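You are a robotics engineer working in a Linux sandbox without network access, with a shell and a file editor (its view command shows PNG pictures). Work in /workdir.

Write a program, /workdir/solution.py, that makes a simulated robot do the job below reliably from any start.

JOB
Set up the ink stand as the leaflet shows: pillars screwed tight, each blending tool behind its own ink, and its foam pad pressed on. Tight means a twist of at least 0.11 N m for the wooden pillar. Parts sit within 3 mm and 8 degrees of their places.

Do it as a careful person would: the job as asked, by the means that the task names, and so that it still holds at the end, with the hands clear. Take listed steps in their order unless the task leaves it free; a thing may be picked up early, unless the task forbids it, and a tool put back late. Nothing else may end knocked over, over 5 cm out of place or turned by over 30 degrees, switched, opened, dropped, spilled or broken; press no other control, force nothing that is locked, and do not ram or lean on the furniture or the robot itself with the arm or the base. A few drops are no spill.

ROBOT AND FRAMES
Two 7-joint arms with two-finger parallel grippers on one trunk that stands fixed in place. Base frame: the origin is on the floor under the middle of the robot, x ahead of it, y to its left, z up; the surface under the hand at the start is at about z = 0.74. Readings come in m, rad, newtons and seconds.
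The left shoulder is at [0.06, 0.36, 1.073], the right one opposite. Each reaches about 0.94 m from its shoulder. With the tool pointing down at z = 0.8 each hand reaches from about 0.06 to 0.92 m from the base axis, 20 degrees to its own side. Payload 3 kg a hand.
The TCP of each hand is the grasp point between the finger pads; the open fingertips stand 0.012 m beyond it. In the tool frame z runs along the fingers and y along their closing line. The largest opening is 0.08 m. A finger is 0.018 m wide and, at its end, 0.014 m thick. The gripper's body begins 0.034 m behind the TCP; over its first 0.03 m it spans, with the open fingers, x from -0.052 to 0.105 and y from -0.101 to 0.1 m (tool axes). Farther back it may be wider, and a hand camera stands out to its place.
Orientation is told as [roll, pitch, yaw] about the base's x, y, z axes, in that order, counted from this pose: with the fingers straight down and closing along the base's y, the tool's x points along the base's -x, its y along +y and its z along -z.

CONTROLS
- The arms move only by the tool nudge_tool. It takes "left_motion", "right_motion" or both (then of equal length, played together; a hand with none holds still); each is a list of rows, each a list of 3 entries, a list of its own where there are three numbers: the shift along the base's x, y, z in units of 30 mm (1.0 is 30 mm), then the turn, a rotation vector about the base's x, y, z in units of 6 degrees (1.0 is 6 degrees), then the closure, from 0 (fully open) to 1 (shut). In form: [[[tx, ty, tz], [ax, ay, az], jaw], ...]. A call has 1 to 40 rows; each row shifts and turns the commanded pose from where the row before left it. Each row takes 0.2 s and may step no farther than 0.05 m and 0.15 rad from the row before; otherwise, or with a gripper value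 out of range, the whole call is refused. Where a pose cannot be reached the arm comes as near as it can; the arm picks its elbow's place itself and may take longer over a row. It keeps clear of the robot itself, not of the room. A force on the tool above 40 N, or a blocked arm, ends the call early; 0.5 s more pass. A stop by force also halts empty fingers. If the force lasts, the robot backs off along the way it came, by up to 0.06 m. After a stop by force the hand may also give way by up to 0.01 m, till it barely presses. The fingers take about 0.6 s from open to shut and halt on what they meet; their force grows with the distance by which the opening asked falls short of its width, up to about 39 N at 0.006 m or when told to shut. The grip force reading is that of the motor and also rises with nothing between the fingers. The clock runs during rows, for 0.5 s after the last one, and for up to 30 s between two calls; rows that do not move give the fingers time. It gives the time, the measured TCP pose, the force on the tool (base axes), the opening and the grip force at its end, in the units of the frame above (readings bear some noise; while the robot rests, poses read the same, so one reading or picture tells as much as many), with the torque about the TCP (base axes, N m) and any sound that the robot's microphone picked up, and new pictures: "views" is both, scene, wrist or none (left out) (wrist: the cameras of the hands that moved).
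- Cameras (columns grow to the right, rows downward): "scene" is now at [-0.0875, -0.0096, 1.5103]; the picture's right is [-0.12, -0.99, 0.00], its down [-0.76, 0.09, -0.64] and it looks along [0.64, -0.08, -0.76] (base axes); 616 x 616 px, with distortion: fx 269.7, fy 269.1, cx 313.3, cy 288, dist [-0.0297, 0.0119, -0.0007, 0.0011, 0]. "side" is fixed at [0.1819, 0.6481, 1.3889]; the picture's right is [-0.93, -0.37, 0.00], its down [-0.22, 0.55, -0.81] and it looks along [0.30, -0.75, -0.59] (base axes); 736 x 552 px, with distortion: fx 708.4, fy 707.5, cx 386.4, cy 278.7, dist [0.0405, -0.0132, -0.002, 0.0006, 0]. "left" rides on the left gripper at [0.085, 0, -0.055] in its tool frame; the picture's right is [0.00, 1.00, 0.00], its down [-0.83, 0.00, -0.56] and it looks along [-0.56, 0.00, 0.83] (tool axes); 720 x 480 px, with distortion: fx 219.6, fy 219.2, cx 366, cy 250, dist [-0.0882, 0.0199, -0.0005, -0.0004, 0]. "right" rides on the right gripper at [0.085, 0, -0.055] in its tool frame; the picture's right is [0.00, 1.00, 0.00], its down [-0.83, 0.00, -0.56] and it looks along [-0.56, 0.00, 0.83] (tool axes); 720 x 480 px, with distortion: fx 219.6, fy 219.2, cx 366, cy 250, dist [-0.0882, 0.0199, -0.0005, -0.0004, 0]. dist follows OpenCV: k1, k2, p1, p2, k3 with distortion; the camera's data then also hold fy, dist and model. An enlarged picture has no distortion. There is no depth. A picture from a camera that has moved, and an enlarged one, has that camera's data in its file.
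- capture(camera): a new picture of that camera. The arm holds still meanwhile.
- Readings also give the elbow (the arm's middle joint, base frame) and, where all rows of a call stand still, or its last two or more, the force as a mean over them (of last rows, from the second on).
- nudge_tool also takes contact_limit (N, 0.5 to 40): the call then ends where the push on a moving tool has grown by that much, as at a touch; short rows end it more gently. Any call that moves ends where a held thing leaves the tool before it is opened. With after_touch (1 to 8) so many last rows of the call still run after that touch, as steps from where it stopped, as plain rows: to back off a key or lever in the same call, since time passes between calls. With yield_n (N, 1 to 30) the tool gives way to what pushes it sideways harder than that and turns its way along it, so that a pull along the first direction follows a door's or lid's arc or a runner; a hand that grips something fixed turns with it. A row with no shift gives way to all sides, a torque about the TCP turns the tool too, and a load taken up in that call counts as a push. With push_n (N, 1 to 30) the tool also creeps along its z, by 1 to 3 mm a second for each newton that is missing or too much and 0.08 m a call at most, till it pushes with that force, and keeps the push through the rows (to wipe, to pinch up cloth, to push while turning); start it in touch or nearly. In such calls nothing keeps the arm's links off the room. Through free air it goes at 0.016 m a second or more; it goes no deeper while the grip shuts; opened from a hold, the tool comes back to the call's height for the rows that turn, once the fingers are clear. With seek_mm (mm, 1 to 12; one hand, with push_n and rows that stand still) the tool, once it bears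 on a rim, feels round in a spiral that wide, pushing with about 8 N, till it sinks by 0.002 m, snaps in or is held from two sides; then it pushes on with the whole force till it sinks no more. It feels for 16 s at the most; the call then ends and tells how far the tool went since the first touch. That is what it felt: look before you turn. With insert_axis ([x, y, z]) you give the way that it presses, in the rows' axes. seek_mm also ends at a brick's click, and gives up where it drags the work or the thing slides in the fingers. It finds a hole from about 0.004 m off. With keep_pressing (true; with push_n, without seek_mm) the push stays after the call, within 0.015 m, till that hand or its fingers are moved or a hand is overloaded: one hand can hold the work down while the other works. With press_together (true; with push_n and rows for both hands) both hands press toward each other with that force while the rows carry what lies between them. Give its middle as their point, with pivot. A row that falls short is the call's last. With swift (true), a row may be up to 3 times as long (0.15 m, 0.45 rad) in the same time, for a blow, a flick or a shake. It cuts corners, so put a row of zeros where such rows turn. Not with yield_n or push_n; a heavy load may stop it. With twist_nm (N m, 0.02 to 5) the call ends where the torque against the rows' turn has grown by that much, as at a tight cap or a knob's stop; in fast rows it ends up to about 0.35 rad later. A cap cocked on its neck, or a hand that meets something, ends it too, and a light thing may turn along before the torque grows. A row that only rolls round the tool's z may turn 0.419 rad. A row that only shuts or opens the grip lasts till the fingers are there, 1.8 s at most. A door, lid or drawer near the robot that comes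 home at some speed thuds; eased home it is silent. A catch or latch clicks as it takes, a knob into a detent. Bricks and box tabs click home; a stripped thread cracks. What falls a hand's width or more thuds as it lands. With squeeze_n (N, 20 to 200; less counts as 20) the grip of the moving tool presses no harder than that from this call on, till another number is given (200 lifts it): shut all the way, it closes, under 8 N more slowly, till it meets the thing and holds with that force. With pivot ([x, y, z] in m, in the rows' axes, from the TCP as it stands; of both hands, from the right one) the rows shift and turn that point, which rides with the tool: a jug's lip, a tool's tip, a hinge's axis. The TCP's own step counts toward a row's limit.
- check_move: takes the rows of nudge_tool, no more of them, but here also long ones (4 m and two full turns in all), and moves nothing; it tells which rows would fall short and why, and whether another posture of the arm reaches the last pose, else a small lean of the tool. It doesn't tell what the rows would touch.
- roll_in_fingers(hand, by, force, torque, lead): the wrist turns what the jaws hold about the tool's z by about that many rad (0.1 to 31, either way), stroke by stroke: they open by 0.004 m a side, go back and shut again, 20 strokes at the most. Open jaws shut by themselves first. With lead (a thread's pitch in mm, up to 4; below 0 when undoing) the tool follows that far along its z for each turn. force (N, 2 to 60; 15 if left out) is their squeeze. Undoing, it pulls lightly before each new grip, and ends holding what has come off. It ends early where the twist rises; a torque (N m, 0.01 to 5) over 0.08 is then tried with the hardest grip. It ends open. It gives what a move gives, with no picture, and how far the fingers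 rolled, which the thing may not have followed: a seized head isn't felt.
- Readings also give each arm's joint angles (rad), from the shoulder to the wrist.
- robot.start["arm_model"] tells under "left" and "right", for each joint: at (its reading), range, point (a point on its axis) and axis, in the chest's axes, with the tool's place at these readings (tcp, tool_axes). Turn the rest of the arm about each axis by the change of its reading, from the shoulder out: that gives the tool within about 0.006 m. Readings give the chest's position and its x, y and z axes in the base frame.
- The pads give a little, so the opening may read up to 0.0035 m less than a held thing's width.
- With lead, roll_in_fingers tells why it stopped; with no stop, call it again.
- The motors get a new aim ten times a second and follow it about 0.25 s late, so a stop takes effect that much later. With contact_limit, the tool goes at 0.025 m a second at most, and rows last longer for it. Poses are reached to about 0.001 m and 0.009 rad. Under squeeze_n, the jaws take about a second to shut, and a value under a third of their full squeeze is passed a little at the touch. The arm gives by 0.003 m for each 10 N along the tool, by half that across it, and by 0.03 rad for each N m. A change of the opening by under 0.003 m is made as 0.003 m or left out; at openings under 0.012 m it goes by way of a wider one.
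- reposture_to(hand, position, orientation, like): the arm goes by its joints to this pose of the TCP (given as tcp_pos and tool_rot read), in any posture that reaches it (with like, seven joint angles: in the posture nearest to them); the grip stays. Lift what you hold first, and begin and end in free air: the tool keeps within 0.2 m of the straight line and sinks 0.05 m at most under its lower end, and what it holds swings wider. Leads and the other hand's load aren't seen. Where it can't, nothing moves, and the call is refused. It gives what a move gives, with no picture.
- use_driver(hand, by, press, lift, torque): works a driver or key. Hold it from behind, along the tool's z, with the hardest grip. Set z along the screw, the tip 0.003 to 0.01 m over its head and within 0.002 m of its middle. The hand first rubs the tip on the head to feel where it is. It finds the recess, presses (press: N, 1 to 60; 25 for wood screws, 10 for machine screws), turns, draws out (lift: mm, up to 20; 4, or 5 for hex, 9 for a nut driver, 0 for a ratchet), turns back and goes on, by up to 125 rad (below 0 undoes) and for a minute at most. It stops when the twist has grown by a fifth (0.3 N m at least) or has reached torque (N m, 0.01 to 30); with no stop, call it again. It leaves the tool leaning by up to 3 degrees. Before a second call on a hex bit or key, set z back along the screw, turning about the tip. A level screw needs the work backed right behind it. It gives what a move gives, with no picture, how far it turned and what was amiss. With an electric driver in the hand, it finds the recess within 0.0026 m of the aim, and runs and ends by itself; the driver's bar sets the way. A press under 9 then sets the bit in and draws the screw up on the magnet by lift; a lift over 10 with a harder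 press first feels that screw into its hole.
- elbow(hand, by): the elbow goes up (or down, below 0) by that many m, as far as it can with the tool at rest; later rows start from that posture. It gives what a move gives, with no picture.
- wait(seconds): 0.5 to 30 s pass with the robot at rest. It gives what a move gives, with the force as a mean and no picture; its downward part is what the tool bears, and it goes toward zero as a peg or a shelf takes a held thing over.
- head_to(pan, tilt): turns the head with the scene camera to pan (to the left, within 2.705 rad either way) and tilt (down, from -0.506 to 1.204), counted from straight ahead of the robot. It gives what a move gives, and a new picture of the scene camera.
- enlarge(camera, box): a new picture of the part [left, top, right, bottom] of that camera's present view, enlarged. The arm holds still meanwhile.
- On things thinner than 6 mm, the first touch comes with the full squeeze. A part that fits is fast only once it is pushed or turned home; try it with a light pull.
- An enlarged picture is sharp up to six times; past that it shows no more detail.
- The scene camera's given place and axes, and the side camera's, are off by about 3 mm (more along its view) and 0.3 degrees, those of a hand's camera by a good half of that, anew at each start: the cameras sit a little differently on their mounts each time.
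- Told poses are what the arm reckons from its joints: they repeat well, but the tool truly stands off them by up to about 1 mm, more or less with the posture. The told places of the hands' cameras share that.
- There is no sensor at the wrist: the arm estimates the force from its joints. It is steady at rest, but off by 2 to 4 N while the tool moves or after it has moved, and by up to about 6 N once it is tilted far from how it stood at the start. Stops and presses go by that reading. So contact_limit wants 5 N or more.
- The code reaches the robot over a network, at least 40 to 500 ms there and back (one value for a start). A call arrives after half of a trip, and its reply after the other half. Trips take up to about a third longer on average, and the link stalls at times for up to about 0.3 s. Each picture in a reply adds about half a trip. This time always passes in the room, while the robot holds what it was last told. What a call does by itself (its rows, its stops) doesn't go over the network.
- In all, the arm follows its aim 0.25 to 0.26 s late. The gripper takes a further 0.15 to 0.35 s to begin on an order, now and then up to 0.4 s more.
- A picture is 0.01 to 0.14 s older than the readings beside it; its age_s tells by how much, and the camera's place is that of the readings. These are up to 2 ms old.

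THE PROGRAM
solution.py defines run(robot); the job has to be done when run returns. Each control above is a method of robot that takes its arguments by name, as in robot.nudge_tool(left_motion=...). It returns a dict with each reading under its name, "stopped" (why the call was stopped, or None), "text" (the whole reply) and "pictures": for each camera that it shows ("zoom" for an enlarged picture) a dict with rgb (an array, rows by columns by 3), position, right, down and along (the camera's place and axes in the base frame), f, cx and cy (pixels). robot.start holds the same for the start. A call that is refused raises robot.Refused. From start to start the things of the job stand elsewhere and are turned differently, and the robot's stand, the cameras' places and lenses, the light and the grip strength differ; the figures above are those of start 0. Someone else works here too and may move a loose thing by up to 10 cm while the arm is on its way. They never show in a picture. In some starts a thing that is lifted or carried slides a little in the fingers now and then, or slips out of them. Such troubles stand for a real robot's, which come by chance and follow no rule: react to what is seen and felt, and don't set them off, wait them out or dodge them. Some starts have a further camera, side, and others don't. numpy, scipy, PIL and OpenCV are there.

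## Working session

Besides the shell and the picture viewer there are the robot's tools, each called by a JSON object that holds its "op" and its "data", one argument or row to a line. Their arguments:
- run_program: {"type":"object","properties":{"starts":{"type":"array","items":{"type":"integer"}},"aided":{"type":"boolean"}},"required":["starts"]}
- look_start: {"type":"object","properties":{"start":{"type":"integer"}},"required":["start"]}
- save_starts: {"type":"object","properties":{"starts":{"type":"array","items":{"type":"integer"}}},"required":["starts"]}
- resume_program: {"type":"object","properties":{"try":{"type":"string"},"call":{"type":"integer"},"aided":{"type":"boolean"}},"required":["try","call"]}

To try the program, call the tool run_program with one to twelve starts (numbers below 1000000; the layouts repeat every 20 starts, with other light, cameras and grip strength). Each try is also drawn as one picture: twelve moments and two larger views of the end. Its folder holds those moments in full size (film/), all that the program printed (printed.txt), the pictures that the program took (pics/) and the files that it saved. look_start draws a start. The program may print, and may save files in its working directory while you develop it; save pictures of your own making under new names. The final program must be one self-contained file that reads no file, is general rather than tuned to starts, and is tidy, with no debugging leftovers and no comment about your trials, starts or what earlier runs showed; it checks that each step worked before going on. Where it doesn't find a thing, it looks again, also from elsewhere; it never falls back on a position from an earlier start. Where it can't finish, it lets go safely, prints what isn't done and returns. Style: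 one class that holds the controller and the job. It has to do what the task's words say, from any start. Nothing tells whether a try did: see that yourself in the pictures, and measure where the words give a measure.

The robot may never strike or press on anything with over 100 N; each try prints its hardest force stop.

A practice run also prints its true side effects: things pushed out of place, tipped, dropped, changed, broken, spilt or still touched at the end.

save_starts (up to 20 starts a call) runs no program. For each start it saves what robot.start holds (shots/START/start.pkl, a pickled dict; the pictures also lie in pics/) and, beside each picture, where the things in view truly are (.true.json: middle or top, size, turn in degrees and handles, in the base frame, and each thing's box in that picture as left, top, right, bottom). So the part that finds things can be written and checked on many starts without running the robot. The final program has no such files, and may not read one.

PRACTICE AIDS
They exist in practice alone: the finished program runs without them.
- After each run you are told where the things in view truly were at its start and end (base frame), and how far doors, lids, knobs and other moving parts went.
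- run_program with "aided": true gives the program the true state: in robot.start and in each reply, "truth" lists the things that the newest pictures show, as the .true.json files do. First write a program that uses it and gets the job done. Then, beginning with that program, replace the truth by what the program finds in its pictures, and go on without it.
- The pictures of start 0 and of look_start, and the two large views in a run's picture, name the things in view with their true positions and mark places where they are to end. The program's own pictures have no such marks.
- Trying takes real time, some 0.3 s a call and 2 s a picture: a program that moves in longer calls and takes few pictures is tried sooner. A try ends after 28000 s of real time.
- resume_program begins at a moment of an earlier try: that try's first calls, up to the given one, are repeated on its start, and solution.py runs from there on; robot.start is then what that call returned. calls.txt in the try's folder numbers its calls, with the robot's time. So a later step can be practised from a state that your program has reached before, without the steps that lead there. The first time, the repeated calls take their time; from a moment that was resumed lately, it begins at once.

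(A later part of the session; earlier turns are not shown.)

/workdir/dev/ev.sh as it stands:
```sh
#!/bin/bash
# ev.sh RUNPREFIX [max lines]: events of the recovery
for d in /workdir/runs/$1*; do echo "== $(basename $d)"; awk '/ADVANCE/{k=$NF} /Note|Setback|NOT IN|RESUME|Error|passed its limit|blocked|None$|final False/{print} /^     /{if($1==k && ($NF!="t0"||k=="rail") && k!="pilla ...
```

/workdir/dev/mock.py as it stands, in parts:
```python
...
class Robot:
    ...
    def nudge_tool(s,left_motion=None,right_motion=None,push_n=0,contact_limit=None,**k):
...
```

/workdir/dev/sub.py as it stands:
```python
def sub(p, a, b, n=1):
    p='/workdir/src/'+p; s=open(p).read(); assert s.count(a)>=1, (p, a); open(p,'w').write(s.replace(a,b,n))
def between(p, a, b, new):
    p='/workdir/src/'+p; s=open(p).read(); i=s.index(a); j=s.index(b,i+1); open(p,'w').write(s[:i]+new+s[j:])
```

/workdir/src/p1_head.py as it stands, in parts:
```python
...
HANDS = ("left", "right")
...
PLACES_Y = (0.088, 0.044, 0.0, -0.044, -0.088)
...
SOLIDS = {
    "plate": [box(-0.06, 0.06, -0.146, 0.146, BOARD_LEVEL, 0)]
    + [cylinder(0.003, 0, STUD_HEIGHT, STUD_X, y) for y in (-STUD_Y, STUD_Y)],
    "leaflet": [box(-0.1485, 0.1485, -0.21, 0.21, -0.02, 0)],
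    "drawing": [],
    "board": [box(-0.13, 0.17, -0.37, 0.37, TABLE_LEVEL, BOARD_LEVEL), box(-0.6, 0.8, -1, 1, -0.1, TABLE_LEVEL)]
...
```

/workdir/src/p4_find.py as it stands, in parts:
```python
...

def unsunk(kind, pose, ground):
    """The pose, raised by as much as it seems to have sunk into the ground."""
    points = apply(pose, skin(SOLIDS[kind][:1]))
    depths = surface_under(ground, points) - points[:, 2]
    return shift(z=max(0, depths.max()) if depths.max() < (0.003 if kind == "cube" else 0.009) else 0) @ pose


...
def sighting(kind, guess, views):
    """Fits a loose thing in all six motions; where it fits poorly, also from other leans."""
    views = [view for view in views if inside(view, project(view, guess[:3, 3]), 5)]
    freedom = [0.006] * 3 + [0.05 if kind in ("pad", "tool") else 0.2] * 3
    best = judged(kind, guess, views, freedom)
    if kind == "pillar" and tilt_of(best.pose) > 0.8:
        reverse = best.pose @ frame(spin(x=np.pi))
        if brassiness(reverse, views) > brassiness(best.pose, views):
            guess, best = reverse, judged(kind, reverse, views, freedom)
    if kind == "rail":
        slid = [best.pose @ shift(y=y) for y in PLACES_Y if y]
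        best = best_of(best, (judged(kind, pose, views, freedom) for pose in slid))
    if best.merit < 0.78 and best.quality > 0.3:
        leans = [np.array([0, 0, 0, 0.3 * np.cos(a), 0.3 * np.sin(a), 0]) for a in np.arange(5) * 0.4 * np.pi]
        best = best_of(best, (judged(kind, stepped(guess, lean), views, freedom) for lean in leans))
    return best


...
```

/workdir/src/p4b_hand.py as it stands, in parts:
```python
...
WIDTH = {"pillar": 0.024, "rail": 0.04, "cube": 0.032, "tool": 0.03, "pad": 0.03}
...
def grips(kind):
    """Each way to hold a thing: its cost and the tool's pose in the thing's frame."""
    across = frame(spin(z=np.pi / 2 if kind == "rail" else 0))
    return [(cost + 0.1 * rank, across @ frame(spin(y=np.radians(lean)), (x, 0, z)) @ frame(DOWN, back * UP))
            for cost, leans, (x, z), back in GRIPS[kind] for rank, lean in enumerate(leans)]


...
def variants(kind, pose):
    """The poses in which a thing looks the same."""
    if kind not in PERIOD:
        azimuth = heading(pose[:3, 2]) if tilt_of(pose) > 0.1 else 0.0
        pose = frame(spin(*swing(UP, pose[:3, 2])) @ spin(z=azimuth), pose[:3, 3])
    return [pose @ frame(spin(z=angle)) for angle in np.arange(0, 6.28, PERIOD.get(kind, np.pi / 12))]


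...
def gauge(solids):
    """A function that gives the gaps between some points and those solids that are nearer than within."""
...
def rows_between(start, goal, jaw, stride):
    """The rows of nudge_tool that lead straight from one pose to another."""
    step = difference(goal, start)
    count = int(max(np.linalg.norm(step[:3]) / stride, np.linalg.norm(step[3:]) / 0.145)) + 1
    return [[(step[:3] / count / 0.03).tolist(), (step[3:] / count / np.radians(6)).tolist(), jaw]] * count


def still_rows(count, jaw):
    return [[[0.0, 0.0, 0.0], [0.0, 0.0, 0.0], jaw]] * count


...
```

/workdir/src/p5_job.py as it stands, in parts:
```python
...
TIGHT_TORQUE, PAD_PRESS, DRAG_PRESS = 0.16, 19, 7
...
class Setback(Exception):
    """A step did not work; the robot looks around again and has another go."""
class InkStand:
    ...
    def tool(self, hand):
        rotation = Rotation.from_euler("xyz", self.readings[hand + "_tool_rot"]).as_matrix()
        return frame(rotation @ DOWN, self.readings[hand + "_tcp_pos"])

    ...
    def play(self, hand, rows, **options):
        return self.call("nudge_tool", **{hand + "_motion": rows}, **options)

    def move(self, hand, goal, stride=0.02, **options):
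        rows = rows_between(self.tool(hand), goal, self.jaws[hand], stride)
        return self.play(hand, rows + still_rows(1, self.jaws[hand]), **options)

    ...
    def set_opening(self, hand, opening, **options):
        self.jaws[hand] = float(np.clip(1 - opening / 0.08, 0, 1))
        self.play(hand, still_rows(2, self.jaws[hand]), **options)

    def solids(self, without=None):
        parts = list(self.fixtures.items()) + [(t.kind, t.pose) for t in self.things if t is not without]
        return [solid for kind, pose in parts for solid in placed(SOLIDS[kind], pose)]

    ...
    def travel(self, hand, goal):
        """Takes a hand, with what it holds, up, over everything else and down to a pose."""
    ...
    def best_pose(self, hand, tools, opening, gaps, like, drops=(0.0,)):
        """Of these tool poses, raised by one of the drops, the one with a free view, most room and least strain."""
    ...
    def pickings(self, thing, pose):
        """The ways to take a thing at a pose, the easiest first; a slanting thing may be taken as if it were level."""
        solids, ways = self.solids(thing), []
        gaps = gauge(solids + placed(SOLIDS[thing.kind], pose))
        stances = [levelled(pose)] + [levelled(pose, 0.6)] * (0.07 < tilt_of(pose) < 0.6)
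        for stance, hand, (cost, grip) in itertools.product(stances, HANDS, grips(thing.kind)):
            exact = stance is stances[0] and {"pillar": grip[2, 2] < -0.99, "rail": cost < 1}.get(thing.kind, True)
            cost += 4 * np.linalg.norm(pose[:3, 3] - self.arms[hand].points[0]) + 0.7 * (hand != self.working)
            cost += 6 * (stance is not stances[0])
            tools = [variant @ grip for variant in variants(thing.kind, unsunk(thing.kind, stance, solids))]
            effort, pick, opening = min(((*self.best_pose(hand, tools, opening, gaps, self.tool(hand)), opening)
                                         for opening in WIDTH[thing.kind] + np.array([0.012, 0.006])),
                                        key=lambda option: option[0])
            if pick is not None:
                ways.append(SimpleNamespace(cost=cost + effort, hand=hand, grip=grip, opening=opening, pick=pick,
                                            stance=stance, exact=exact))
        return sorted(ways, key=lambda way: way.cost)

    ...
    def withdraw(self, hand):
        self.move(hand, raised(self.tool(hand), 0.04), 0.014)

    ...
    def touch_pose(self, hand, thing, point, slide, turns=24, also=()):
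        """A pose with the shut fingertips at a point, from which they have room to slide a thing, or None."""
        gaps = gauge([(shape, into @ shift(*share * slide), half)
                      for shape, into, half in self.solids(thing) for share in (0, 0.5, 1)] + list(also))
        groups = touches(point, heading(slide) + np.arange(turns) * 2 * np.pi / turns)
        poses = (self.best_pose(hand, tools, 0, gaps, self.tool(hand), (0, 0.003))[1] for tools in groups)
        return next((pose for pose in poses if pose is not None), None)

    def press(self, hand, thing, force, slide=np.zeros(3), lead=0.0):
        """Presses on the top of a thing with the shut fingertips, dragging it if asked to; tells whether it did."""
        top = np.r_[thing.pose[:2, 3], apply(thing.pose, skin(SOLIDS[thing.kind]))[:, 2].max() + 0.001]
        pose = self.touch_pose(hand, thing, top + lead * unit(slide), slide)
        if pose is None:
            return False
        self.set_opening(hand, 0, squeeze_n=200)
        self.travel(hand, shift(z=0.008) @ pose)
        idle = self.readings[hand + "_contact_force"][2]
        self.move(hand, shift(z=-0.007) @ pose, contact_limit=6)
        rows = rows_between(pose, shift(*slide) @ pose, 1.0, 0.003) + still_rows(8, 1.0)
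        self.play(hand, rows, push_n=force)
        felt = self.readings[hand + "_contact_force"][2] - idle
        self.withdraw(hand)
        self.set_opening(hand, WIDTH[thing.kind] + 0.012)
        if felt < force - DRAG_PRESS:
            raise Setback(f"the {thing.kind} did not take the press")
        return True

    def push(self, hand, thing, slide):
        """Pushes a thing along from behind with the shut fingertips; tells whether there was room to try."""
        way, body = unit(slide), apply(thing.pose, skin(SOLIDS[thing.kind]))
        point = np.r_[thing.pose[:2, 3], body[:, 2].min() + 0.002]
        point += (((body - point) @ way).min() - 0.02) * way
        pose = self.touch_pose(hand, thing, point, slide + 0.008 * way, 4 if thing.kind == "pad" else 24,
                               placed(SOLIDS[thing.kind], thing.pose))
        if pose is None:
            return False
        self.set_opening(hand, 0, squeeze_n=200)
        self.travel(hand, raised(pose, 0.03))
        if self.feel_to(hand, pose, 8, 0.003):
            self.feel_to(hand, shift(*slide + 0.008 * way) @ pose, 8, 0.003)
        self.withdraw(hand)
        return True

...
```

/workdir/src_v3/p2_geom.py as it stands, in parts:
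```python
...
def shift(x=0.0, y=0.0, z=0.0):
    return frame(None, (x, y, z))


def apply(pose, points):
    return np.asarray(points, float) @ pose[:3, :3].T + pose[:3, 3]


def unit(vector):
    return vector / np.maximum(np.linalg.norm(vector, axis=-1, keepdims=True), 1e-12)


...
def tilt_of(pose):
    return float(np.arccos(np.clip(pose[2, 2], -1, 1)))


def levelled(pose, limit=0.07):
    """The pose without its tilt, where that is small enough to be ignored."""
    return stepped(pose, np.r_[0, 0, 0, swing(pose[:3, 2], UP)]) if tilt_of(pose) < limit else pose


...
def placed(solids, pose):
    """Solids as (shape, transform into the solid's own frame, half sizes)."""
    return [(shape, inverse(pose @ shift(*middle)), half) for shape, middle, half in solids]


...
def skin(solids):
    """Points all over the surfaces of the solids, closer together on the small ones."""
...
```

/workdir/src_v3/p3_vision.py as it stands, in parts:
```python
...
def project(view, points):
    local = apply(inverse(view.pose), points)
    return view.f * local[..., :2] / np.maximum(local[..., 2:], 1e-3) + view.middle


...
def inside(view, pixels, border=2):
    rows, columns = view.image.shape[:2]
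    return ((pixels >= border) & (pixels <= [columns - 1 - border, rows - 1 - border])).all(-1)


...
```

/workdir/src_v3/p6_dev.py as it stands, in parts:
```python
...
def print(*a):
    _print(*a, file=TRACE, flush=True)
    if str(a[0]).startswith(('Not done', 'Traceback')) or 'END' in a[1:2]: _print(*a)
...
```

{"op": "run_program", "data": {
  "starts": [64,65,67,69],
  "aided": true
}}

```text
start 64: the program ran to its end; ended at 1518 s after 613 calls; force stops 0; side effects: none; picture: runs/031_start64/film.png
truly, at the start (base frame, m): five hole rail middle [0.555, 0.02, 0.764], turned -90.0 degrees; brown ink cube middle [0.283, 0.023, 0.755], turned 93.0 degrees; brown blending tool middle [0.49, 0.275, 0.793], turned -90.0 degrees; brown foam pad middle [0.389, 0.28, 0.755], turned 163.0 degrees; blue ink cube middle [0.361, -0.223, 0.76], turned -88.0 degrees; blue blending tool middle [0.55, 0.25, 0.793], turned -90.0 degrees; blue foam pad middle [0.335, 0.32, 0.755], turned -90.0 degrees; green ink cube middle [0.486, -0.343, 0.76], turned 112.0 degrees; green blending tool middle [0.55, 0.3, 0.793], turned -90.0 degrees; green foam pad middle [0.405, 0.35, 0.755], turned -90.0 degrees; red ink cube middle [0.579, -0.265, 0.76], turned 79.0 degrees; red blending tool middle [0.49, 0.325, 0.793], turned -90.0 degrees; red foam pad middle [0.335, 0.26, 0.755], turned -90.0 degrees; yellow ink cube middle [0.496, -0.241, 0.76], turned 177.0 degrees; yellow blending tool middle [0.55, 0.35, 0.793], turned -90.0 degrees; yellow foam pad middle [0.405, 0.23, 0.755], turned -90.0 degrees
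truly, at the end (base frame, m): five hole rail middle [0.509, 0.069, 0.758], turned -91.0 degrees; brown ink cube middle [0.282, 0.023, 0.755], turned 91.0 degrees; brown blending tool middle [0.49, 0.275, 0.793], turned -90.0 degrees; brown foam pad middle [0.389, 0.28, 0.755], turned 163.0 degrees; blue ink cube middle [0.361, -0.223, 0.76], turned -88.0 degrees; blue blending tool middle [0.55, 0.25, 0.793], turned -90.0 degrees; blue foam pad middle [0.335, 0.32, 0.755], turned -90.0 degrees; green ink cube middle [0.485, -0.344, 0.76], turned 110.0 degrees; green blending tool middle [0.55, 0.3, 0.793], turned -90.0 degrees; green foam pad middle [0.405, 0.35, 0.755], turned -90.0 degrees; red ink cube middle [0.579, -0.265, 0.76], turned 79.0 degrees; red blending tool middle [0.49, 0.325, 0.793], turned -90.0 degrees; red foam pad middle [0.335, 0.26, 0.755], turned -90.0 degrees; yellow ink cube middle [0.496, -0.241, 0.76], turned 177.0 degrees; yellow blending tool middle [0.55, 0.35, 0.793], turned -90.0 degrees; yellow foam pad middle [0.405, 0.23, 0.755], turned -90.0 degrees
Not done: 1 of 1 rails are not in place.
Not done: 5 of 5 cubes are not in place.
Not done: 5 of 5 tools are not in place.
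Not done: 5 of 5 pads are not in place.
[612 1517s cpu423] END ['rail', 'cube', 'tool', 'pad']
[613 1517s cpu423] END true errors {'rail': [208.2], 'cube': [240.7, 289.0, 375.6, 304.6, 201.6], 'tool': [173.3, 211.1, 297.2, 352.1, 429.7], 'pad': [213.3, 302.5, 350.7, 326.5, 320.7]}

start 65: the program ran to its end; ended at 1368 s after 604 calls; force stops 1, the hardest at 40 N; side effects: none; picture: runs/031_start65/film.png
truly, at the start (base frame, m): five hole rail middle [0.705, -0.08, 0.764], turned -90.0 degrees; brown ink cube middle [0.56, -0.423, 0.76], turned -173.0 degrees; brown blending tool middle [0.64, 0.175, 0.793], turned -90.0 degrees; brown foam pad middle [0.555, 0.19, 0.755], turned -90.0 degrees; blue ink cube middle [0.638, -0.459, 0.757], turned 52.0 degrees; blue blending tool middle [0.7, 0.15, 0.793], turned -90.0 degrees; blue foam pad middle [0.485, 0.22, 0.755], turned -90.0 degrees; green ink cube middle [0.477, -0.189, 0.76], turned -15.0 degrees; green blending tool middle [0.7, 0.2, 0.793], turned -90.0 degrees; green foam pad middle [0.539, 0.247, 0.755], turned -76.0 degrees; red ink cube middle [0.66, -0.356, 0.76], turned 117.0 degrees; red blending tool middle [0.64, 0.225, 0.793], turned -90.0 degrees; red foam pad middle [0.485, 0.16, 0.755], turned -90.0 degrees; yellow ink cube middle [0.491, -0.441, 0.76], turned -71.0 degrees; yellow blending tool middle [0.7, 0.25, 0.793], turned -90.0 degrees; yellow foam pad middle [0.555, 0.13, 0.755], turned -90.0 degrees
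truly, at the end (base frame, m): five hole rail middle [0.675, -0.091, 0.764], turned -95.0 degrees; brown ink cube middle [0.521, -0.418, 0.76], turned -177.0 degrees; brown blending tool middle [0.633, 0.174, 0.793], turned -93.0 degrees; brown foam pad middle [0.549, 0.194, 0.755], turned -93.0 degrees; blue ink cube middle [0.625, -0.474, 0.75], turned 89.0 degrees; blue blending tool middle [0.69, 0.147, 0.793], turned -93.0 degrees; blue foam pad middle [0.48, 0.228, 0.755], turned -93.0 degrees; green ink cube middle [0.45, -0.18, 0.76], turned -17.0 degrees; green blending tool middle [0.693, 0.196, 0.793], turned -93.0 degrees; green foam pad middle [0.536, 0.252, 0.755], turned -79.0 degrees; red ink cube middle [0.625, -0.356, 0.76], turned 114.0 degrees; red blending tool middle [0.636, 0.224, 0.793], turned -93.0 degrees; red foam pad middle [0.477, 0.168, 0.755], turned -93.0 degrees; yellow ink cube middle [0.452, -0.433, 0.76], turned -74.0 degrees; yellow blending tool middle [0.697, 0.246, 0.793], turned -93.0 degrees; yellow foam pad middle [0.545, 0.134, 0.755], turned -93.0 degrees
Not done: 1 of 1 rails are not in place.
Not done: 5 of 5 cubes are not in place.
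Not done: 5 of 5 tools are not in place.
Not done: 5 of 5 pads are not in place.
[603 1368s cpu305] END ['rail', 'cube', 'tool', 'pad']
[604 1368s cpu305] END true errors {'rail': [102.5], 'cube': [426.7, 446.1, 137.0, 246.3, 280.4], 'tool': [171.1, 204.1, 291.3, 350.7, 425.2], 'pad': [222.0, 311.3, 355.7, 336.5, 326.1]}

start 67: the program ran to its end; ended at 2532 s after 1143 calls; force stops 3, the hardest at 40 N; side effects: none; picture: runs/031_start67/film.png
truly, at the start (base frame, m): five hole rail middle [0.555, -0.08, 0.764], turned -90.0 degrees; brown ink cube middle [0.337, -0.292, 0.76], turned 170.0 degrees; brown blending tool middle [0.49, 0.175, 0.793], turned -90.0 degrees; brown foam pad middle [0.422, 0.185, 0.755], turned 116.0 degrees; blue ink cube middle [0.324, -0.055, 0.76], turned -167.0 degrees; blue blending tool middle [0.55, 0.15, 0.793], turned -90.0 degrees; blue foam pad middle [0.335, 0.22, 0.755], turned -90.0 degrees; green ink cube middle [0.485, -0.463, 0.755], turned 90.0 degrees; green blending tool middle [0.55, 0.2, 0.793], turned -90.0 degrees; green foam pad middle [0.405, 0.25, 0.755], turned -90.0 degrees; red ink cube middle [0.299, -0.111, 0.76], turned -18.0 degrees; red blending tool middle [0.49, 0.225, 0.793], turned -90.0 degrees; red foam pad middle [0.335, 0.16, 0.755], turned -90.0 degrees; yellow ink cube middle [0.362, -0.44, 0.76], turned 57.0 degrees; yellow blending tool middle [0.55, 0.25, 0.793], turned -90.0 degrees; yellow foam pad middle [0.417, 0.117, 0.755], turned 77.0 degrees
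truly, at the end (base frame, m): five hole rail middle [0.455, -0.081, 0.838], turned -90.0 degrees; brown ink cube middle [0.392, 0.007, 0.771], turned 0.0 degrees; brown blending tool middle [0.455, 0.007, 0.824], turned -90.0 degrees; brown foam pad middle [0.45, 0.137, 0.755], turned 103.0 degrees; blue ink cube middle [0.393, -0.037, 0.771], turned -90.0 degrees; blue blending tool middle [0.454, -0.038, 0.824], turned -90.0 degrees; blue foam pad middle [0.455, -0.038, 0.863], turned -90.0 degrees; green ink cube middle [0.392, -0.081, 0.771], turned 0.0 degrees; green blending tool middle [0.454, -0.082, 0.824], turned -101.0 degrees; green foam pad middle [0.455, -0.082, 0.863], turned -116.0 degrees; red ink cube middle [0.393, -0.124, 0.771], turned 0.0 degrees; red blending tool middle [0.454, -0.126, 0.824], turned -91.0 degrees; red foam pad middle [0.454, -0.124, 0.863], turned -91.0 degrees; yellow ink cube middle [0.393, -0.168, 0.771], turned 89.0 degrees; yellow blending tool middle [0.454, -0.168, 0.824], turned -91.0 degrees; yellow foam pad middle [0.456, -0.169, 0.863], turned 36.0 degrees
Not done: 1 of 5 pads are not in place.
[1142 2532s cpu591] END ['pad']
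[1143 2532s cpu591] END true errors {'rail': [1.0], 'cube': [1.4, 1.0, 1.4, 0.0, 0.0], 'tool': [1.1, 2.3, 2.3, 2.3, 1.1], 'pad': [168.0, 2.1, 2.1, 1.1, 1.5]}

start 69: the program ran to its end; ended at 1343 s after 514 calls; force stops 0; side effects: none; picture: runs/031_start69/film.png
truly, at the start (base frame, m): five hole rail middle [0.655, 0.02, 0.764], turned -90.0 degrees; brown ink cube middle [0.382, -0.106, 0.755], turned 176.0 degrees; brown blending tool middle [0.59, 0.275, 0.793], turned -90.0 degrees; brown foam pad middle [0.488, 0.292, 0.755], turned -171.0 degrees; blue ink cube middle [0.43, 0.073, 0.76], turned -84.0 degrees; blue blending tool middle [0.65, 0.25, 0.793], turned -90.0 degrees; blue foam pad middle [0.435, 0.32, 0.755], turned -90.0 degrees; green ink cube middle [0.639, -0.336, 0.76], turned 19.0 degrees; green blending tool middle [0.65, 0.3, 0.793], turned -90.0 degrees; green foam pad middle [0.505, 0.35, 0.755], turned -90.0 degrees; red ink cube middle [0.536, -0.242, 0.76], turned -134.0 degrees; red blending tool middle [0.59, 0.325, 0.793], turned -90.0 degrees; red foam pad middle [0.435, 0.26, 0.755], turned -90.0 degrees; yellow ink cube middle [0.439, -0.309, 0.76], turned -10.0 degrees; yellow blending tool middle [0.65, 0.35, 0.793], turned -90.0 degrees; yellow foam pad middle [0.487, 0.242, 0.755], turned 102.0 degrees
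truly, at the end (base frame, m): five hole rail middle [0.613, 0.067, 0.759], turned -90.0 degrees; brown ink cube middle [0.381, -0.106, 0.755], turned 177.0 degrees; brown blending tool middle [0.59, 0.275, 0.793], turned -90.0 degrees; brown foam pad middle [0.488, 0.292, 0.755], turned -171.0 degrees; blue ink cube middle [0.43, 0.073, 0.76], turned -84.0 degrees; blue blending tool middle [0.65, 0.25, 0.793], turned -90.0 degrees; blue foam pad middle [0.435, 0.32, 0.755], turned -90.0 degrees; green ink cube middle [0.639, -0.336, 0.76], turned 19.0 degrees; green blending tool middle [0.65, 0.3, 0.793], turned -90.0 degrees; green foam pad middle [0.505, 0.35, 0.755], turned -90.0 degrees; red ink cube middle [0.536, -0.242, 0.76], turned -134.0 degrees; red blending tool middle [0.59, 0.325, 0.793], turned -90.0 degrees; red foam pad middle [0.435, 0.26, 0.755], turned -90.0 degrees; yellow ink cube middle [0.439, -0.309, 0.76], turned -10.0 degrees; yellow blending tool middle [0.65, 0.35, 0.793], turned -90.0 degrees; yellow foam pad middle [0.487, 0.242, 0.755], turned 102.0 degrees
Not done: 1 of 1 rails are not in place.
Not done: 5 of 5 cubes are not in place.
Not done: 5 of 5 tools are not in place.
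Not done: 5 of 5 pads are not in place.
[513 1343s cpu559] END ['rail', 'cube', 'tool', 'pad']
[514 1343s cpu559] END true errors {'rail': [208.7], 'cube': [342.1, 64.6, 384.9, 222.5, 247.2], 'tool': [173.3, 211.1, 297.2, 352.1, 429.7], 'pad': [223.4, 302.5, 350.7, 326.5, 335.1]}
```

```bash
cd /workdir; dev/ev.sh 031_start64 24; dev/ev.sh 031_start65 22; dev/ev.sh 031_start69 12;  dev/ev.sh 031_start67 32
```

```text
== 031_start64
[241] INJECT rail 0.45 [85 3 122]
     rail 0.93 None [510 23 763] tilt 6 yaw -0 | five err [0 0 0] t3
[274] plan rail 0 None
[278] DRAG left rail [84 2 -4] 3 by [25 0 0]
     rail 0.94 None [509 23 758] tilt 10 yaw 0 | five err [0 0 0] t13
[316] plan rail 0 None
[325] DRAG left rail [84 2 -9] 12 by [0 -25 0]
     rail 0.96 None [509 17 758] tilt 12 yaw 0 | five err [0 0 0] t13
[363] plan rail 0 None
[372] PUSH left rail [84 -3 -9] 12 by [-0 58 0]
     rail 0.86 None [508 69 758] tilt 4 yaw -0 | five err [-0 0 0] t13
[409] plan rail 0 right  pick [510 199 776] [4 -0 89] place [409 210 782] [-0 0 90]
Setback: the rail is not where it was
     rail 0.87 None [509 69 756] tilt 5 yaw -1 | five err [0 0 -1] t13
[443] plan rail 0 right  pick [511 199 774] [0 0 89] place [409 210 782] [-0 0 90]
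Setback: the rail is not where it was
     rail 0.94 None [509 69 758] tilt 10 yaw -0 | five err [0 0 0] t13
[482] plan rail 0 right  pick [510 199 774] [0 0 89] place [409 210 782] [-0 0 90]
Setback: the rail is not where it was
     rail 0.92 None [508 69 758] tilt 9 yaw -0 | five err [-0 0 0] t13
[521] plan rail 0 right  pick [510 199 774] [0 0 89] place [409 210 782] [-0 0 90]
Setback: the rail is not where it was
     rail 0.94 None [509 69 758] tilt 10 yaw -0 | five err [0 0 0] t13
[558] plan rail 0 right  pick [511 199 774] [0 0 89] place [409 210 782] [-0 0 90]
== 031_start65
[197] INJECT rail 0.38 [94 2 121]
     rail 0.94 None [666 -76 760] tilt 19 yaw 0 | five err [-0 0 0] t18
[230] plan rail 0 None
[239] DRAG right rail [90 3 -7] 19 by [9 -23 0]
     rail 0.91 None [673 -97 761] tilt 22 yaw 0 | five err [0 0 -0] t22
[277] plan rail 0 left  pick [673 -97 775] [-0 -0 -89] place [559 -79 782] [0 -0 -89]
Setback: the rail is not in the fingers
     rail 0.95 None [663 -97 759] tilt 15 yaw -0 | five err [0 0 0] t16
[315] plan rail 0 right  pick [663 -241 774] [0 -25 90] place [560 -283 782] [-0 -25 90]
Setback: the rail is not in the fingers
     rail 0.95 None [661 -97 760] tilt 17 yaw -0 | five err [0 -0 1] t16
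[353] plan rail 0 right  pick [660 -240 774] [0 25 -90] place [560 -283 782] [0 25 -89]
Setback: the rail is not in the fingers
     rail 0.94 None [652 -97 759] tilt 13 yaw -1 | five err [0 -0 0] t16
[395] plan rail 0 None
[404] DRAG right rail [77 -16 -8] 16 by [46 18 0]
  [410] nudge_tool stopped: stopped in row 5 (right hand): the force on the tool passed its limit at 40 N (the read
  [410] pushed [0.6605 -0.0935 0.7802] [-3 -0 0] None
Setback: the rail did not take the press
     rail 0.95 None [659 -100 760] tilt 17 yaw 0 | five err [0 -0 -0] t21
[442] plan rail 0 right  pick [659 -243 774] [0 -25 90] place [560 -283 782] [-0 -25 90]
Setback: the rail is not in the fingers
== 031_start69
[138] INJECT rail 0.41 [90 3 121]
     rail 0.86 None [614 28 760] tilt 12 yaw 0 | five err [-1 0 0] t18
[171] plan rail 0 None
[175] DRAG left rail [90 7 -7] 19 by [9 -22 0]
     rail 0.87 None [617 15 760] tilt 16 yaw 0 | five err [-1 0 0] t20
[213] plan rail 0 None
[222] PUSH left rail [94 -5 -6] 22 by [-0 58 0]
     rail 0.85 None [613 66 758] tilt 20 yaw -0 | five err [0 -0 -0] t16
[259] plan rail 0 right  pick [613 196 775] [0 0 90] place [509 210 782] [-0 -0 90]
Setback: the rail is not where it was
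     rail 0.86 None [612 67 759] tilt 13 yaw -0 | five err [-0 0 0] t16
[295] plan rail 0 right  pick [613 197 775] [0 0 89] place [509 210 782] [-0 -0 90]
== 031_start67
[154] INJECT rail 0.18 [111 1 123]
     rail 0.97 None [537 -81 764] tilt 1 yaw -0 | five err [-0 0 0] t0
[250] INJECT cube 0.32 [26 -374 146]
[385] INJECT tool 0.48 [101 142 174]
[535] INJECT pad 0.31 [19 215 117]
[624] plan pad 0 None
[697] DRAG left pad [21 216 -12] 0 by [-50 -0 0]
[737] plan pad 0 None
[744] DRAG left pad [21 216 -12] 0 by [-50 0 0]
[784] plan pad 0 None
[791] DRAG left pad [21 216 -12] 0 by [-50 0 0]
[835] plan pad 0 None
[842] DRAG left pad [21 216 -12] 0 by [-50 0 0]
[882] plan pad 0 None
[889] DRAG left pad [21 216 -12] 0 by [-50 0 0]
[929] plan pad 0 None
[936] DRAG left pad [22 216 -12] 0 by [-50 -0 0]
[980] plan pad 0 None
[987] DRAG left pad [22 216 -12] 0 by [-50 0 0]
  [994] nudge_tool stopped: stopped in row 2 (left hand): the force on the tool passed its limit at 40 N (the readi
[1027] plan pad 0 None
[1034] DRAG left pad [23 216 -12] 0 by [-50 0 0]
  [1042] nudge_tool stopped: stopped in row 11 (left hand): the force on the tool passed its limit at 40 N (the rea
  [1042] pushed [0.4247 0.137 0.7681] [-0 0 0] None
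[1074] plan pad 0 None
[1081] DRAG left pad [25 216 -12] 0 by [-50 0 0]
[1121] plan pad 0 None
[1128] DRAG left pad [25 218 -12] 0 by [-50 -0 0]
  [1133] nudge_tool stopped: stopped in row 2 (left hand): the force on the tool passed its limit at 40 N (the read
```

```bash
cd /workdir && cat > /tmp/e6.py <<'EOF'
from sub import *
sub('p4_find.py', """    views = [view for view in views if inside(view, project(view, guess[:3, 3]), 5)]
""", """    marks = apply(guess, [(0, y, 0) for y in (PLACES_Y if kind == "rail" else [0])])
    views = [view for view in views if inside(view, project(view, marks), 5).any()]
""")
sub('p4_find.py', '''def unsunk(''', '''def body_of(kind, pose):
    return apply(pose, skin(SOLIDS[kind]))


def flattened(kind, pose):
    """The pose of a slanting thing if it lay level, as low as it now reaches."""
    level = levelled(pose, np.pi)
    return shift(z=body_of(kind, pose)[:, 2].min() - body_of(kind, level)[:, 2].min()) @ level


def unsunk(''')
between('p5_job.py', "        stances = [levelled(pose)] +", "            if pick is not None:", '''        stances = [(unsunk(kind, levelled(pose), solids), False)]
        stances += [(flattened(kind, pose), True)] * (0.07 < tilt_of(pose) < 0.6)
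        for (stance, rough), hand, (cost, grip) in itertools.product(stances, HANDS, grips(kind)):
            exact = not rough and {"pillar": grip[2, 2] < -0.99, "rail": cost < 1}.get(kind, True)
            cost += 4 * np.linalg.norm(pose[:3, 3] - self.arms[hand].points[0]) + 0.7 * (hand != self.working)
            tools, drops = [variant @ grip for variant in variants(kind, stance)], (0, 0.002) if rough else (0,)
            effort, pick, opening = min(((*self.best_pose(hand, tools, opening, gaps, self.tool(hand), drops), opening)
                                         for opening in WIDTH[kind] + np.array([0.012, 0.006])),
                                        key=lambda option: option[0])
''')
sub('p5_job.py', """        solids, ways = self.solids(thing), []
        gaps = gauge(solids + placed(SOLIDS[thing.kind], pose))
""", """        kind, solids, ways = thing.kind, self.solids(thing), []
        gaps = gauge(solids + placed(SOLIDS[kind], pose))
""")
sub('p5_job.py', """SimpleNamespace(cost=cost + effort, hand=hand, grip=grip, opening=opening, pick=pick,
                                            stance=stance, exact=exact))""", """SimpleNamespace(cost=cost + effort + 6 * rough, hand=hand, grip=grip, opening=opening,
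                                            pick=pick, stance=stance, exact=exact))""")
between('p5_job.py', "    def press(self", "    def push(self", '''    def touch_top(self, hand, thing, slide=np.zeros(3), lead=0.0):
        """Sets the shut fingertips on the top of a thing; tells whether there was room for that."""
        top = np.r_[thing.pose[:2, 3], body_of(thing.kind, thing.pose)[:, 2].max() + 0.001]
        pose = self.touch_pose(hand, thing, top + lead * unit(slide), slide)
        if pose is None:
            return False
        self.set_opening(hand, 0, squeeze_n=200)
        self.travel(hand, shift(z=0.008) @ pose)
        self.idle_force = self.readings[hand + "_contact_force"][2]
        self.move(hand, shift(z=-0.007) @ pose, contact_limit=6)
        return True

    def press(self, hand, thing):
        """Presses a thing home with the shut fingertips; tells whether it took the press."""
        if not self.touch_top(hand, thing):
            return False
        self.play(hand, still_rows(9, 1.0), push_n=PAD_PRESS)
        felt = self.readings[hand + "_contact_force"][2] - self.idle_force
        self.withdraw(hand)
        return felt > 0.63 * PAD_PRESS

    def drag(self, hand, thing, slide, lead=0.0):
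        """Drags a thing along by its top with the shut fingertips; tells whether there was room to try."""
        if not self.touch_top(hand, thing, slide, lead):
            return False
        self.play(hand, still_rows(6, 1.0), push_n=DRAG_PRESS, keep_pressing=True)
        self.move(hand, shift(*slide) @ self.tool(hand), 0.003, contact_limit=2 * DRAG_PRESS)
        self.withdraw(hand)
        return True

''')
EOF
PYTHONPATH=dev python /tmp/e6.py; grep -h -B3 -A6 "DRAG.*cube" runs/028_start62/trace.txt runs/02[0-6]*/trace.txt | grep "DRAG\|pushed\|PLACE" | cut -c1-150 | head -20;  grep -h -A4 "NOT IN PLACE cube" runs/01[4-9]*/trace.txt runs/02*/trace.txt | grep "pushed\|PLACE" | cut -c1-150 | head -20; grep -h "pushed" runs/031_start6[57]/trace.txt | head -20
```

```text
[470 1175s cpu249] Note DRAG right cube [10.0, -165.3, -7.6] 0.2 by [-17.8, -46.7, 0.0]
  [476] pushed [0.5671, -0.1852, 0.7847] [2.7, 2.8, 7.8] [2.74, 2.83, 8.2]
[699 1554s cpu636] Note DRAG cube [139.2, 159.3, -2.1] 88.6 by [31.8, -31.8, 0.0]
  [710] pushed [0.6966, 0.0969, 0.7938] [-0.1, 1.8, 6.6] [-0.23, 2.01, 6.93]
[655 1501s cpu555] Note DRAG cube [-33.2, -43.3, 23.9] 1.8 by [-45.0, 0.0, 0.0]
  [661] pushed [0.3463, -0.0227, 0.7837] [0.4, 1.7, 0.9] [0.64, 2.14, 0.26]
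[899 1760s cpu419] Note DRAG left cube [-30.3, 86.2, 1.3] 177.3 by [-46.5, -18.4, 0.0]
  [910] pushed [0.4496, 0.0814, 0.7783] [1.6, 3.8, 7.1] [1.67, 3.49, 6.78]
[1075 2138s cpu670] NOT IN PLACE cube [0.3, -0.7, 1.6] 6.3
[1075 2138s cpu670] Note DRAG left cube [-31.4, -45.2, 4.6] 6.3 by [-2.5, 0.8, 0.0]
  [1081] pushed [0.4984, -0.0254, 0.7946] [4.4, 1.2, 7.5] [3.79, 1.23, 7.82]
[1084 2155s cpu671] IN PLACE cube [-0.6, -0.5, 0.3] 0.3
[1084 2155s cpu697] Note DRAG right cube [58.9, -124.9, 2.1] 86.7 by [50.0, 1.7, 0.0]
[1095 2201s cpu698] Note DRAG left cube [58.9, -125.2, 1.8] 86.7 by [50.0, 1.7, 0.0]
[1106 2220s cpu698] Note DRAG right cube [58.9, -124.9, 2.1] 86.7 by [46.8, -17.5, 0.0]
[1117 2240s cpu699] Note DRAG right cube [58.9, -124.9, 2.1] 86.7 by [36.6, -34.1, 0.0]
[1121 2250s cpu700] Note DRAG left cube [58.9, -125.2, 1.8] 86.7 by [36.6, -34.1, 0.0]
[1132 2269s cpu701] Note DRAG right cube [58.9, -124.9, 2.1] 86.7 by [20.7, -45.5, 0.0]
[1143 2287s cpu702] Note DRAG right cube [58.9, -124.9, 2.1] 86.7 by [23.4, -8.8, 0.0]
[1147 2293s cpu703] Note DRAG right cube [58.9, -124.9, 2.1] 86.7 by [25.0, 0.9, 0.0]
[335 747s cpu165] NOT IN PLACE cube [0.3, 0.1, 3.2] 14.0
  [339] pushed [0.3933, -0.0395, 0.7931] [1.3, 0.0, 5.2] [1.53, 0.08, 4.51]
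[275 682s cpu131] NOT IN PLACE cube [-0.1, -1.1, 3.2] 14.4
  [279] pushed [0.394, -0.0297, 0.7933] [0.7, -1.9, 6.7] [0.64, -1.49, 4.72]
[400 1036s cpu1252] NOT IN PLACE cube [-6.6, 1.2, 0.1] 176.1
  [404] pushed [0.4, 0.0116, 0.7894] [-2.1, 0.4, 6.2] [-2.28, 0.21, 5.87]
[407 1048s cpu1252] NOT IN PLACE cube [-4.7, 2.0, -6.7] 179.7
  [411] pushed [0.4001, 0.0128, 0.7787] [0.0, -0.7, 7.0] [0.16, -1.38, 4.78]
[1075 2138s cpu670] NOT IN PLACE cube [0.3, -0.7, 1.6] 6.3
  [1081] pushed [0.4984, -0.0254, 0.7946] [4.4, 1.2, 7.5] [3.79, 1.23, 7.82]
  [139] pushed [0.6056, 0.0486, 0.8295] [0.2, 0.7, 1.6] [-2.87, -1.67, 7.31]
  [245] pushed [0.6776, -0.0981, 0.7798] [-1.3, 3.5, 6.9] [-1.47, 3.33, 7.12]
  [410] pushed [0.6605, -0.0935, 0.7802] [-3.2, -0.5, 0.4] None
  [539] pushed [0.6962, -0.0847, 0.7797] [-2.7, -2.2, 6.5] [-3.66, -2.32, 6.85]
  [595] pushed [0.4561, -0.0816, 0.8799] [-1.1, 2.6, 18.6] [-2.39, 3.76, 17.5]
  [621] pushed [0.4555, -0.1248, 0.8796] [-2.8, 3.6, 18.9] [-3.77, 4.53, 17.16]
  [659] pushed [0.4551, -0.1682, 0.8802] [-1.9, -0.8, 18.7] [-2.41, -1.71, 17.61]
  [685] pushed [0.4545, -0.0357, 0.8804] [-2.8, -1.9, 17.5] [-4.17, -1.98, 17.58]
  [705] pushed [0.4069, 0.1355, 0.7641] [-1.0, -0.6, 9.7] [-1.07, -0.46, 12.0]
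  [752] pushed [0.4114, 0.1372, 0.7642] [-0.3, -0.4, 13.6] [0.24, 0.34, 12.43]
  [799] pushed [0.4097, 0.1359, 0.7642] [0.9, 0.5, 11.5] [0.86, 0.16, 13.02]
  [850] pushed [0.4076, 0.1364, 0.7641] [-0.9, 1.1, 11.0] [-0.36, 0.23, 12.86]
  [897] pushed [0.4081, 0.1366, 0.7642] [-0.6, 1.2, 10.6] [0.34, 0.03, 13.56]
  [944] pushed [0.4116, 0.1375, 0.764] [0.0, -0.1, 11.1] [0.27, -0.32, 12.45]
  [995] pushed [0.4094, 0.1363, 0.7641] [0.2, -1.3, 11.0] [-0.15, -0.47, 12.9]
  [1042] pushed [0.4247, 0.137, 0.7681] [-0.2, 0.8, 0.9] None
  [1087] pushed [0.4056, 0.1369, 0.7649] [4.2, -0.1, 14.3] [5.1, -0.36, 13.78]
  [1134] pushed [0.4049, 0.1386, 0.7646] [5.0, -0.2, 12.1] [5.85, 0.04, 13.55]
```

```bash
cd /workdir && cat > /tmp/e7.py <<'EOF'
from sub import *
between('p5_job.py', "    def touch_top(self", "    def push(self", '''    def press(self, hand, thing, force, slide=np.zeros(3), lead=0.0):
        """Presses on the top of a thing with the shut fingertips, dragging it if asked to; tells whether it could."""
        top = np.r_[thing.pose[:2, 3], body_of(thing.kind, thing.pose)[:, 2].max() + 0.001]
        pose = self.touch_pose(hand, thing, top + lead * unit(slide), slide)
        if pose is None:
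            return False
        self.set_opening(hand, 0, squeeze_n=200)
        self.travel(hand, shift(z=0.008) @ pose)
        idle = self.readings[hand + "_contact_force"][2]
        self.move(hand, shift(z=-0.007) @ pose, contact_limit=6)
        rows = rows_between(pose, shift(*slide) @ pose, 1.0, 0.003) + still_rows(8, 1.0)
        self.play(hand, rows, push_n=force, **({"contact_limit": 2 * force} if slide.any() else {}))
        felt = self.readings[hand + "_contact_force"][2] - idle
        self.withdraw(hand)
        self.set_opening(hand, WIDTH[thing.kind] + 0.012)
        if felt < force - DRAG_PRESS:
            raise Setback(f"the {thing.kind} did not take the press")
        return True

''')
EOF
PYTHONPATH=dev python /tmp/e7.py; cat > solution.py <<'EOF'
def run(robot):
    rail=[t for t in robot.start['truth'] if 'rail' in t['name']][0]['centre']
    def go(p,**k):
        global r
        d=[(a-b)/.03 for a,b in zip(p,r['right_tcp_pos'])]; n=int(max(map(abs,d))*1.5)+1
        r=robot.nudge_tool(right_motion=[[[x/n for x in d],[0,0,0],1.]]*n,**k)
    global r; r=robot.start
    x,y=rail[0]-.13-.032,rail[1]
    go([x,y,1.0]); go([x,y,.80]); go([x,y,.765],contact_limit=6); print(r['stopped'],r['right_tcp_pos'],r['right_contact_force'])
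    try:
        r=robot.nudge_tool(right_motion=[[[-.1,0,0],[0,0,0],1.]]*6+[[[0,0,0],[0,0,0],1.]]*8,push_n=7,contact_limit=14); print(r['stopped'],r['right_tcp_pos'],r['right_contact_force'])
    except robot.Refused as e: print('REFUSED',e)
    raise SystemExit
EOF
```

```text
(no output)
```

{"op": "run_program", "data": {
  "starts": [0],
  "aided": true
}}

```text
start 0: the program ran to its end; ended at 9 s after 4 calls; force stops 0; side effects: ib base is still touched; picture: runs/032_start0/film.png
truly, at the start (base frame, m): five hole rail middle [0.655, -0.08, 0.764], turned -90.0 degrees; brown ink cube middle [0.38, -0.335, 0.755], turned -170.0 degrees; brown blending tool middle [0.59, 0.175, 0.793], turned -90.0 degrees; brown foam pad middle [0.505, 0.19, 0.755], turned -90.0 degrees; blue ink cube middle [0.38, -0.217, 0.755], turned -93.0 degrees; blue blending tool middle [0.65, 0.15, 0.793], turned -90.0 degrees; blue foam pad middle [0.435, 0.22, 0.755], turned -90.0 degrees; green ink cube middle [0.567, -0.396, 0.76], turned -127.0 degrees; green blending tool middle [0.65, 0.2, 0.793], turned -90.0 degrees; green foam pad middle [0.505, 0.25, 0.755], turned -90.0 degrees; red ink cube middle [0.443, -0.263, 0.76], turned -93.0 degrees; red blending tool middle [0.59, 0.225, 0.793], turned -90.0 degrees; red foam pad middle [0.435, 0.16, 0.755], turned -90.0 degrees; yellow ink cube middle [0.399, -0.445, 0.76], turned -79.0 degrees; yellow blending tool middle [0.65, 0.25, 0.793], turned -90.0 degrees; yellow foam pad middle [0.525, 0.118, 0.755], turned 101.0 degrees
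truly, at the end (base frame, m): five hole rail middle [0.655, -0.08, 0.764], turned -90.0 degrees; brown ink cube middle [0.38, -0.335, 0.755], turned -170.0 degrees; brown blending tool middle [0.59, 0.175, 0.793], turned -90.0 degrees; brown foam pad middle [0.505, 0.19, 0.755], turned -90.0 degrees; blue ink cube middle [0.38, -0.217, 0.755], turned -93.0 degrees; blue blending tool middle [0.65, 0.15, 0.793], turned -90.0 degrees; blue foam pad middle [0.435, 0.22, 0.755], turned -90.0 degrees; green ink cube middle [0.567, -0.396, 0.76], turned -127.0 degrees; green blending tool middle [0.65, 0.2, 0.793], turned -90.0 degrees; green foam pad middle [0.505, 0.25, 0.755], turned -90.0 degrees; red ink cube middle [0.443, -0.263, 0.76], turned -93.0 degrees; red blending tool middle [0.59, 0.225, 0.793], turned -90.0 degrees; red foam pad middle [0.435, 0.16, 0.755], turned -90.0 degrees; yellow ink cube middle [0.399, -0.445, 0.76], turned -79.0 degrees; yellow blending tool middle [0.65, 0.25, 0.793], turned -90.0 degrees; yellow foam pad middle [0.525, 0.118, 0.755], turned 101.0 degrees
stopped in row 2 (right hand): the force on the tool changed by as much as was asked; the commanded pose now lies on the row's line, as far along as the tool got [0.4929, -0.0804, 0.7733] [-0.7, -0.9, -1.8]
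stopped in row 3 (right hand): the force on the tool changed by as much as was asked; the commanded pose now lies on the row's line, as far along as the tool got [0.4919, -0.0802, 0.7733] [0.5, -1.6, -0.5]
```

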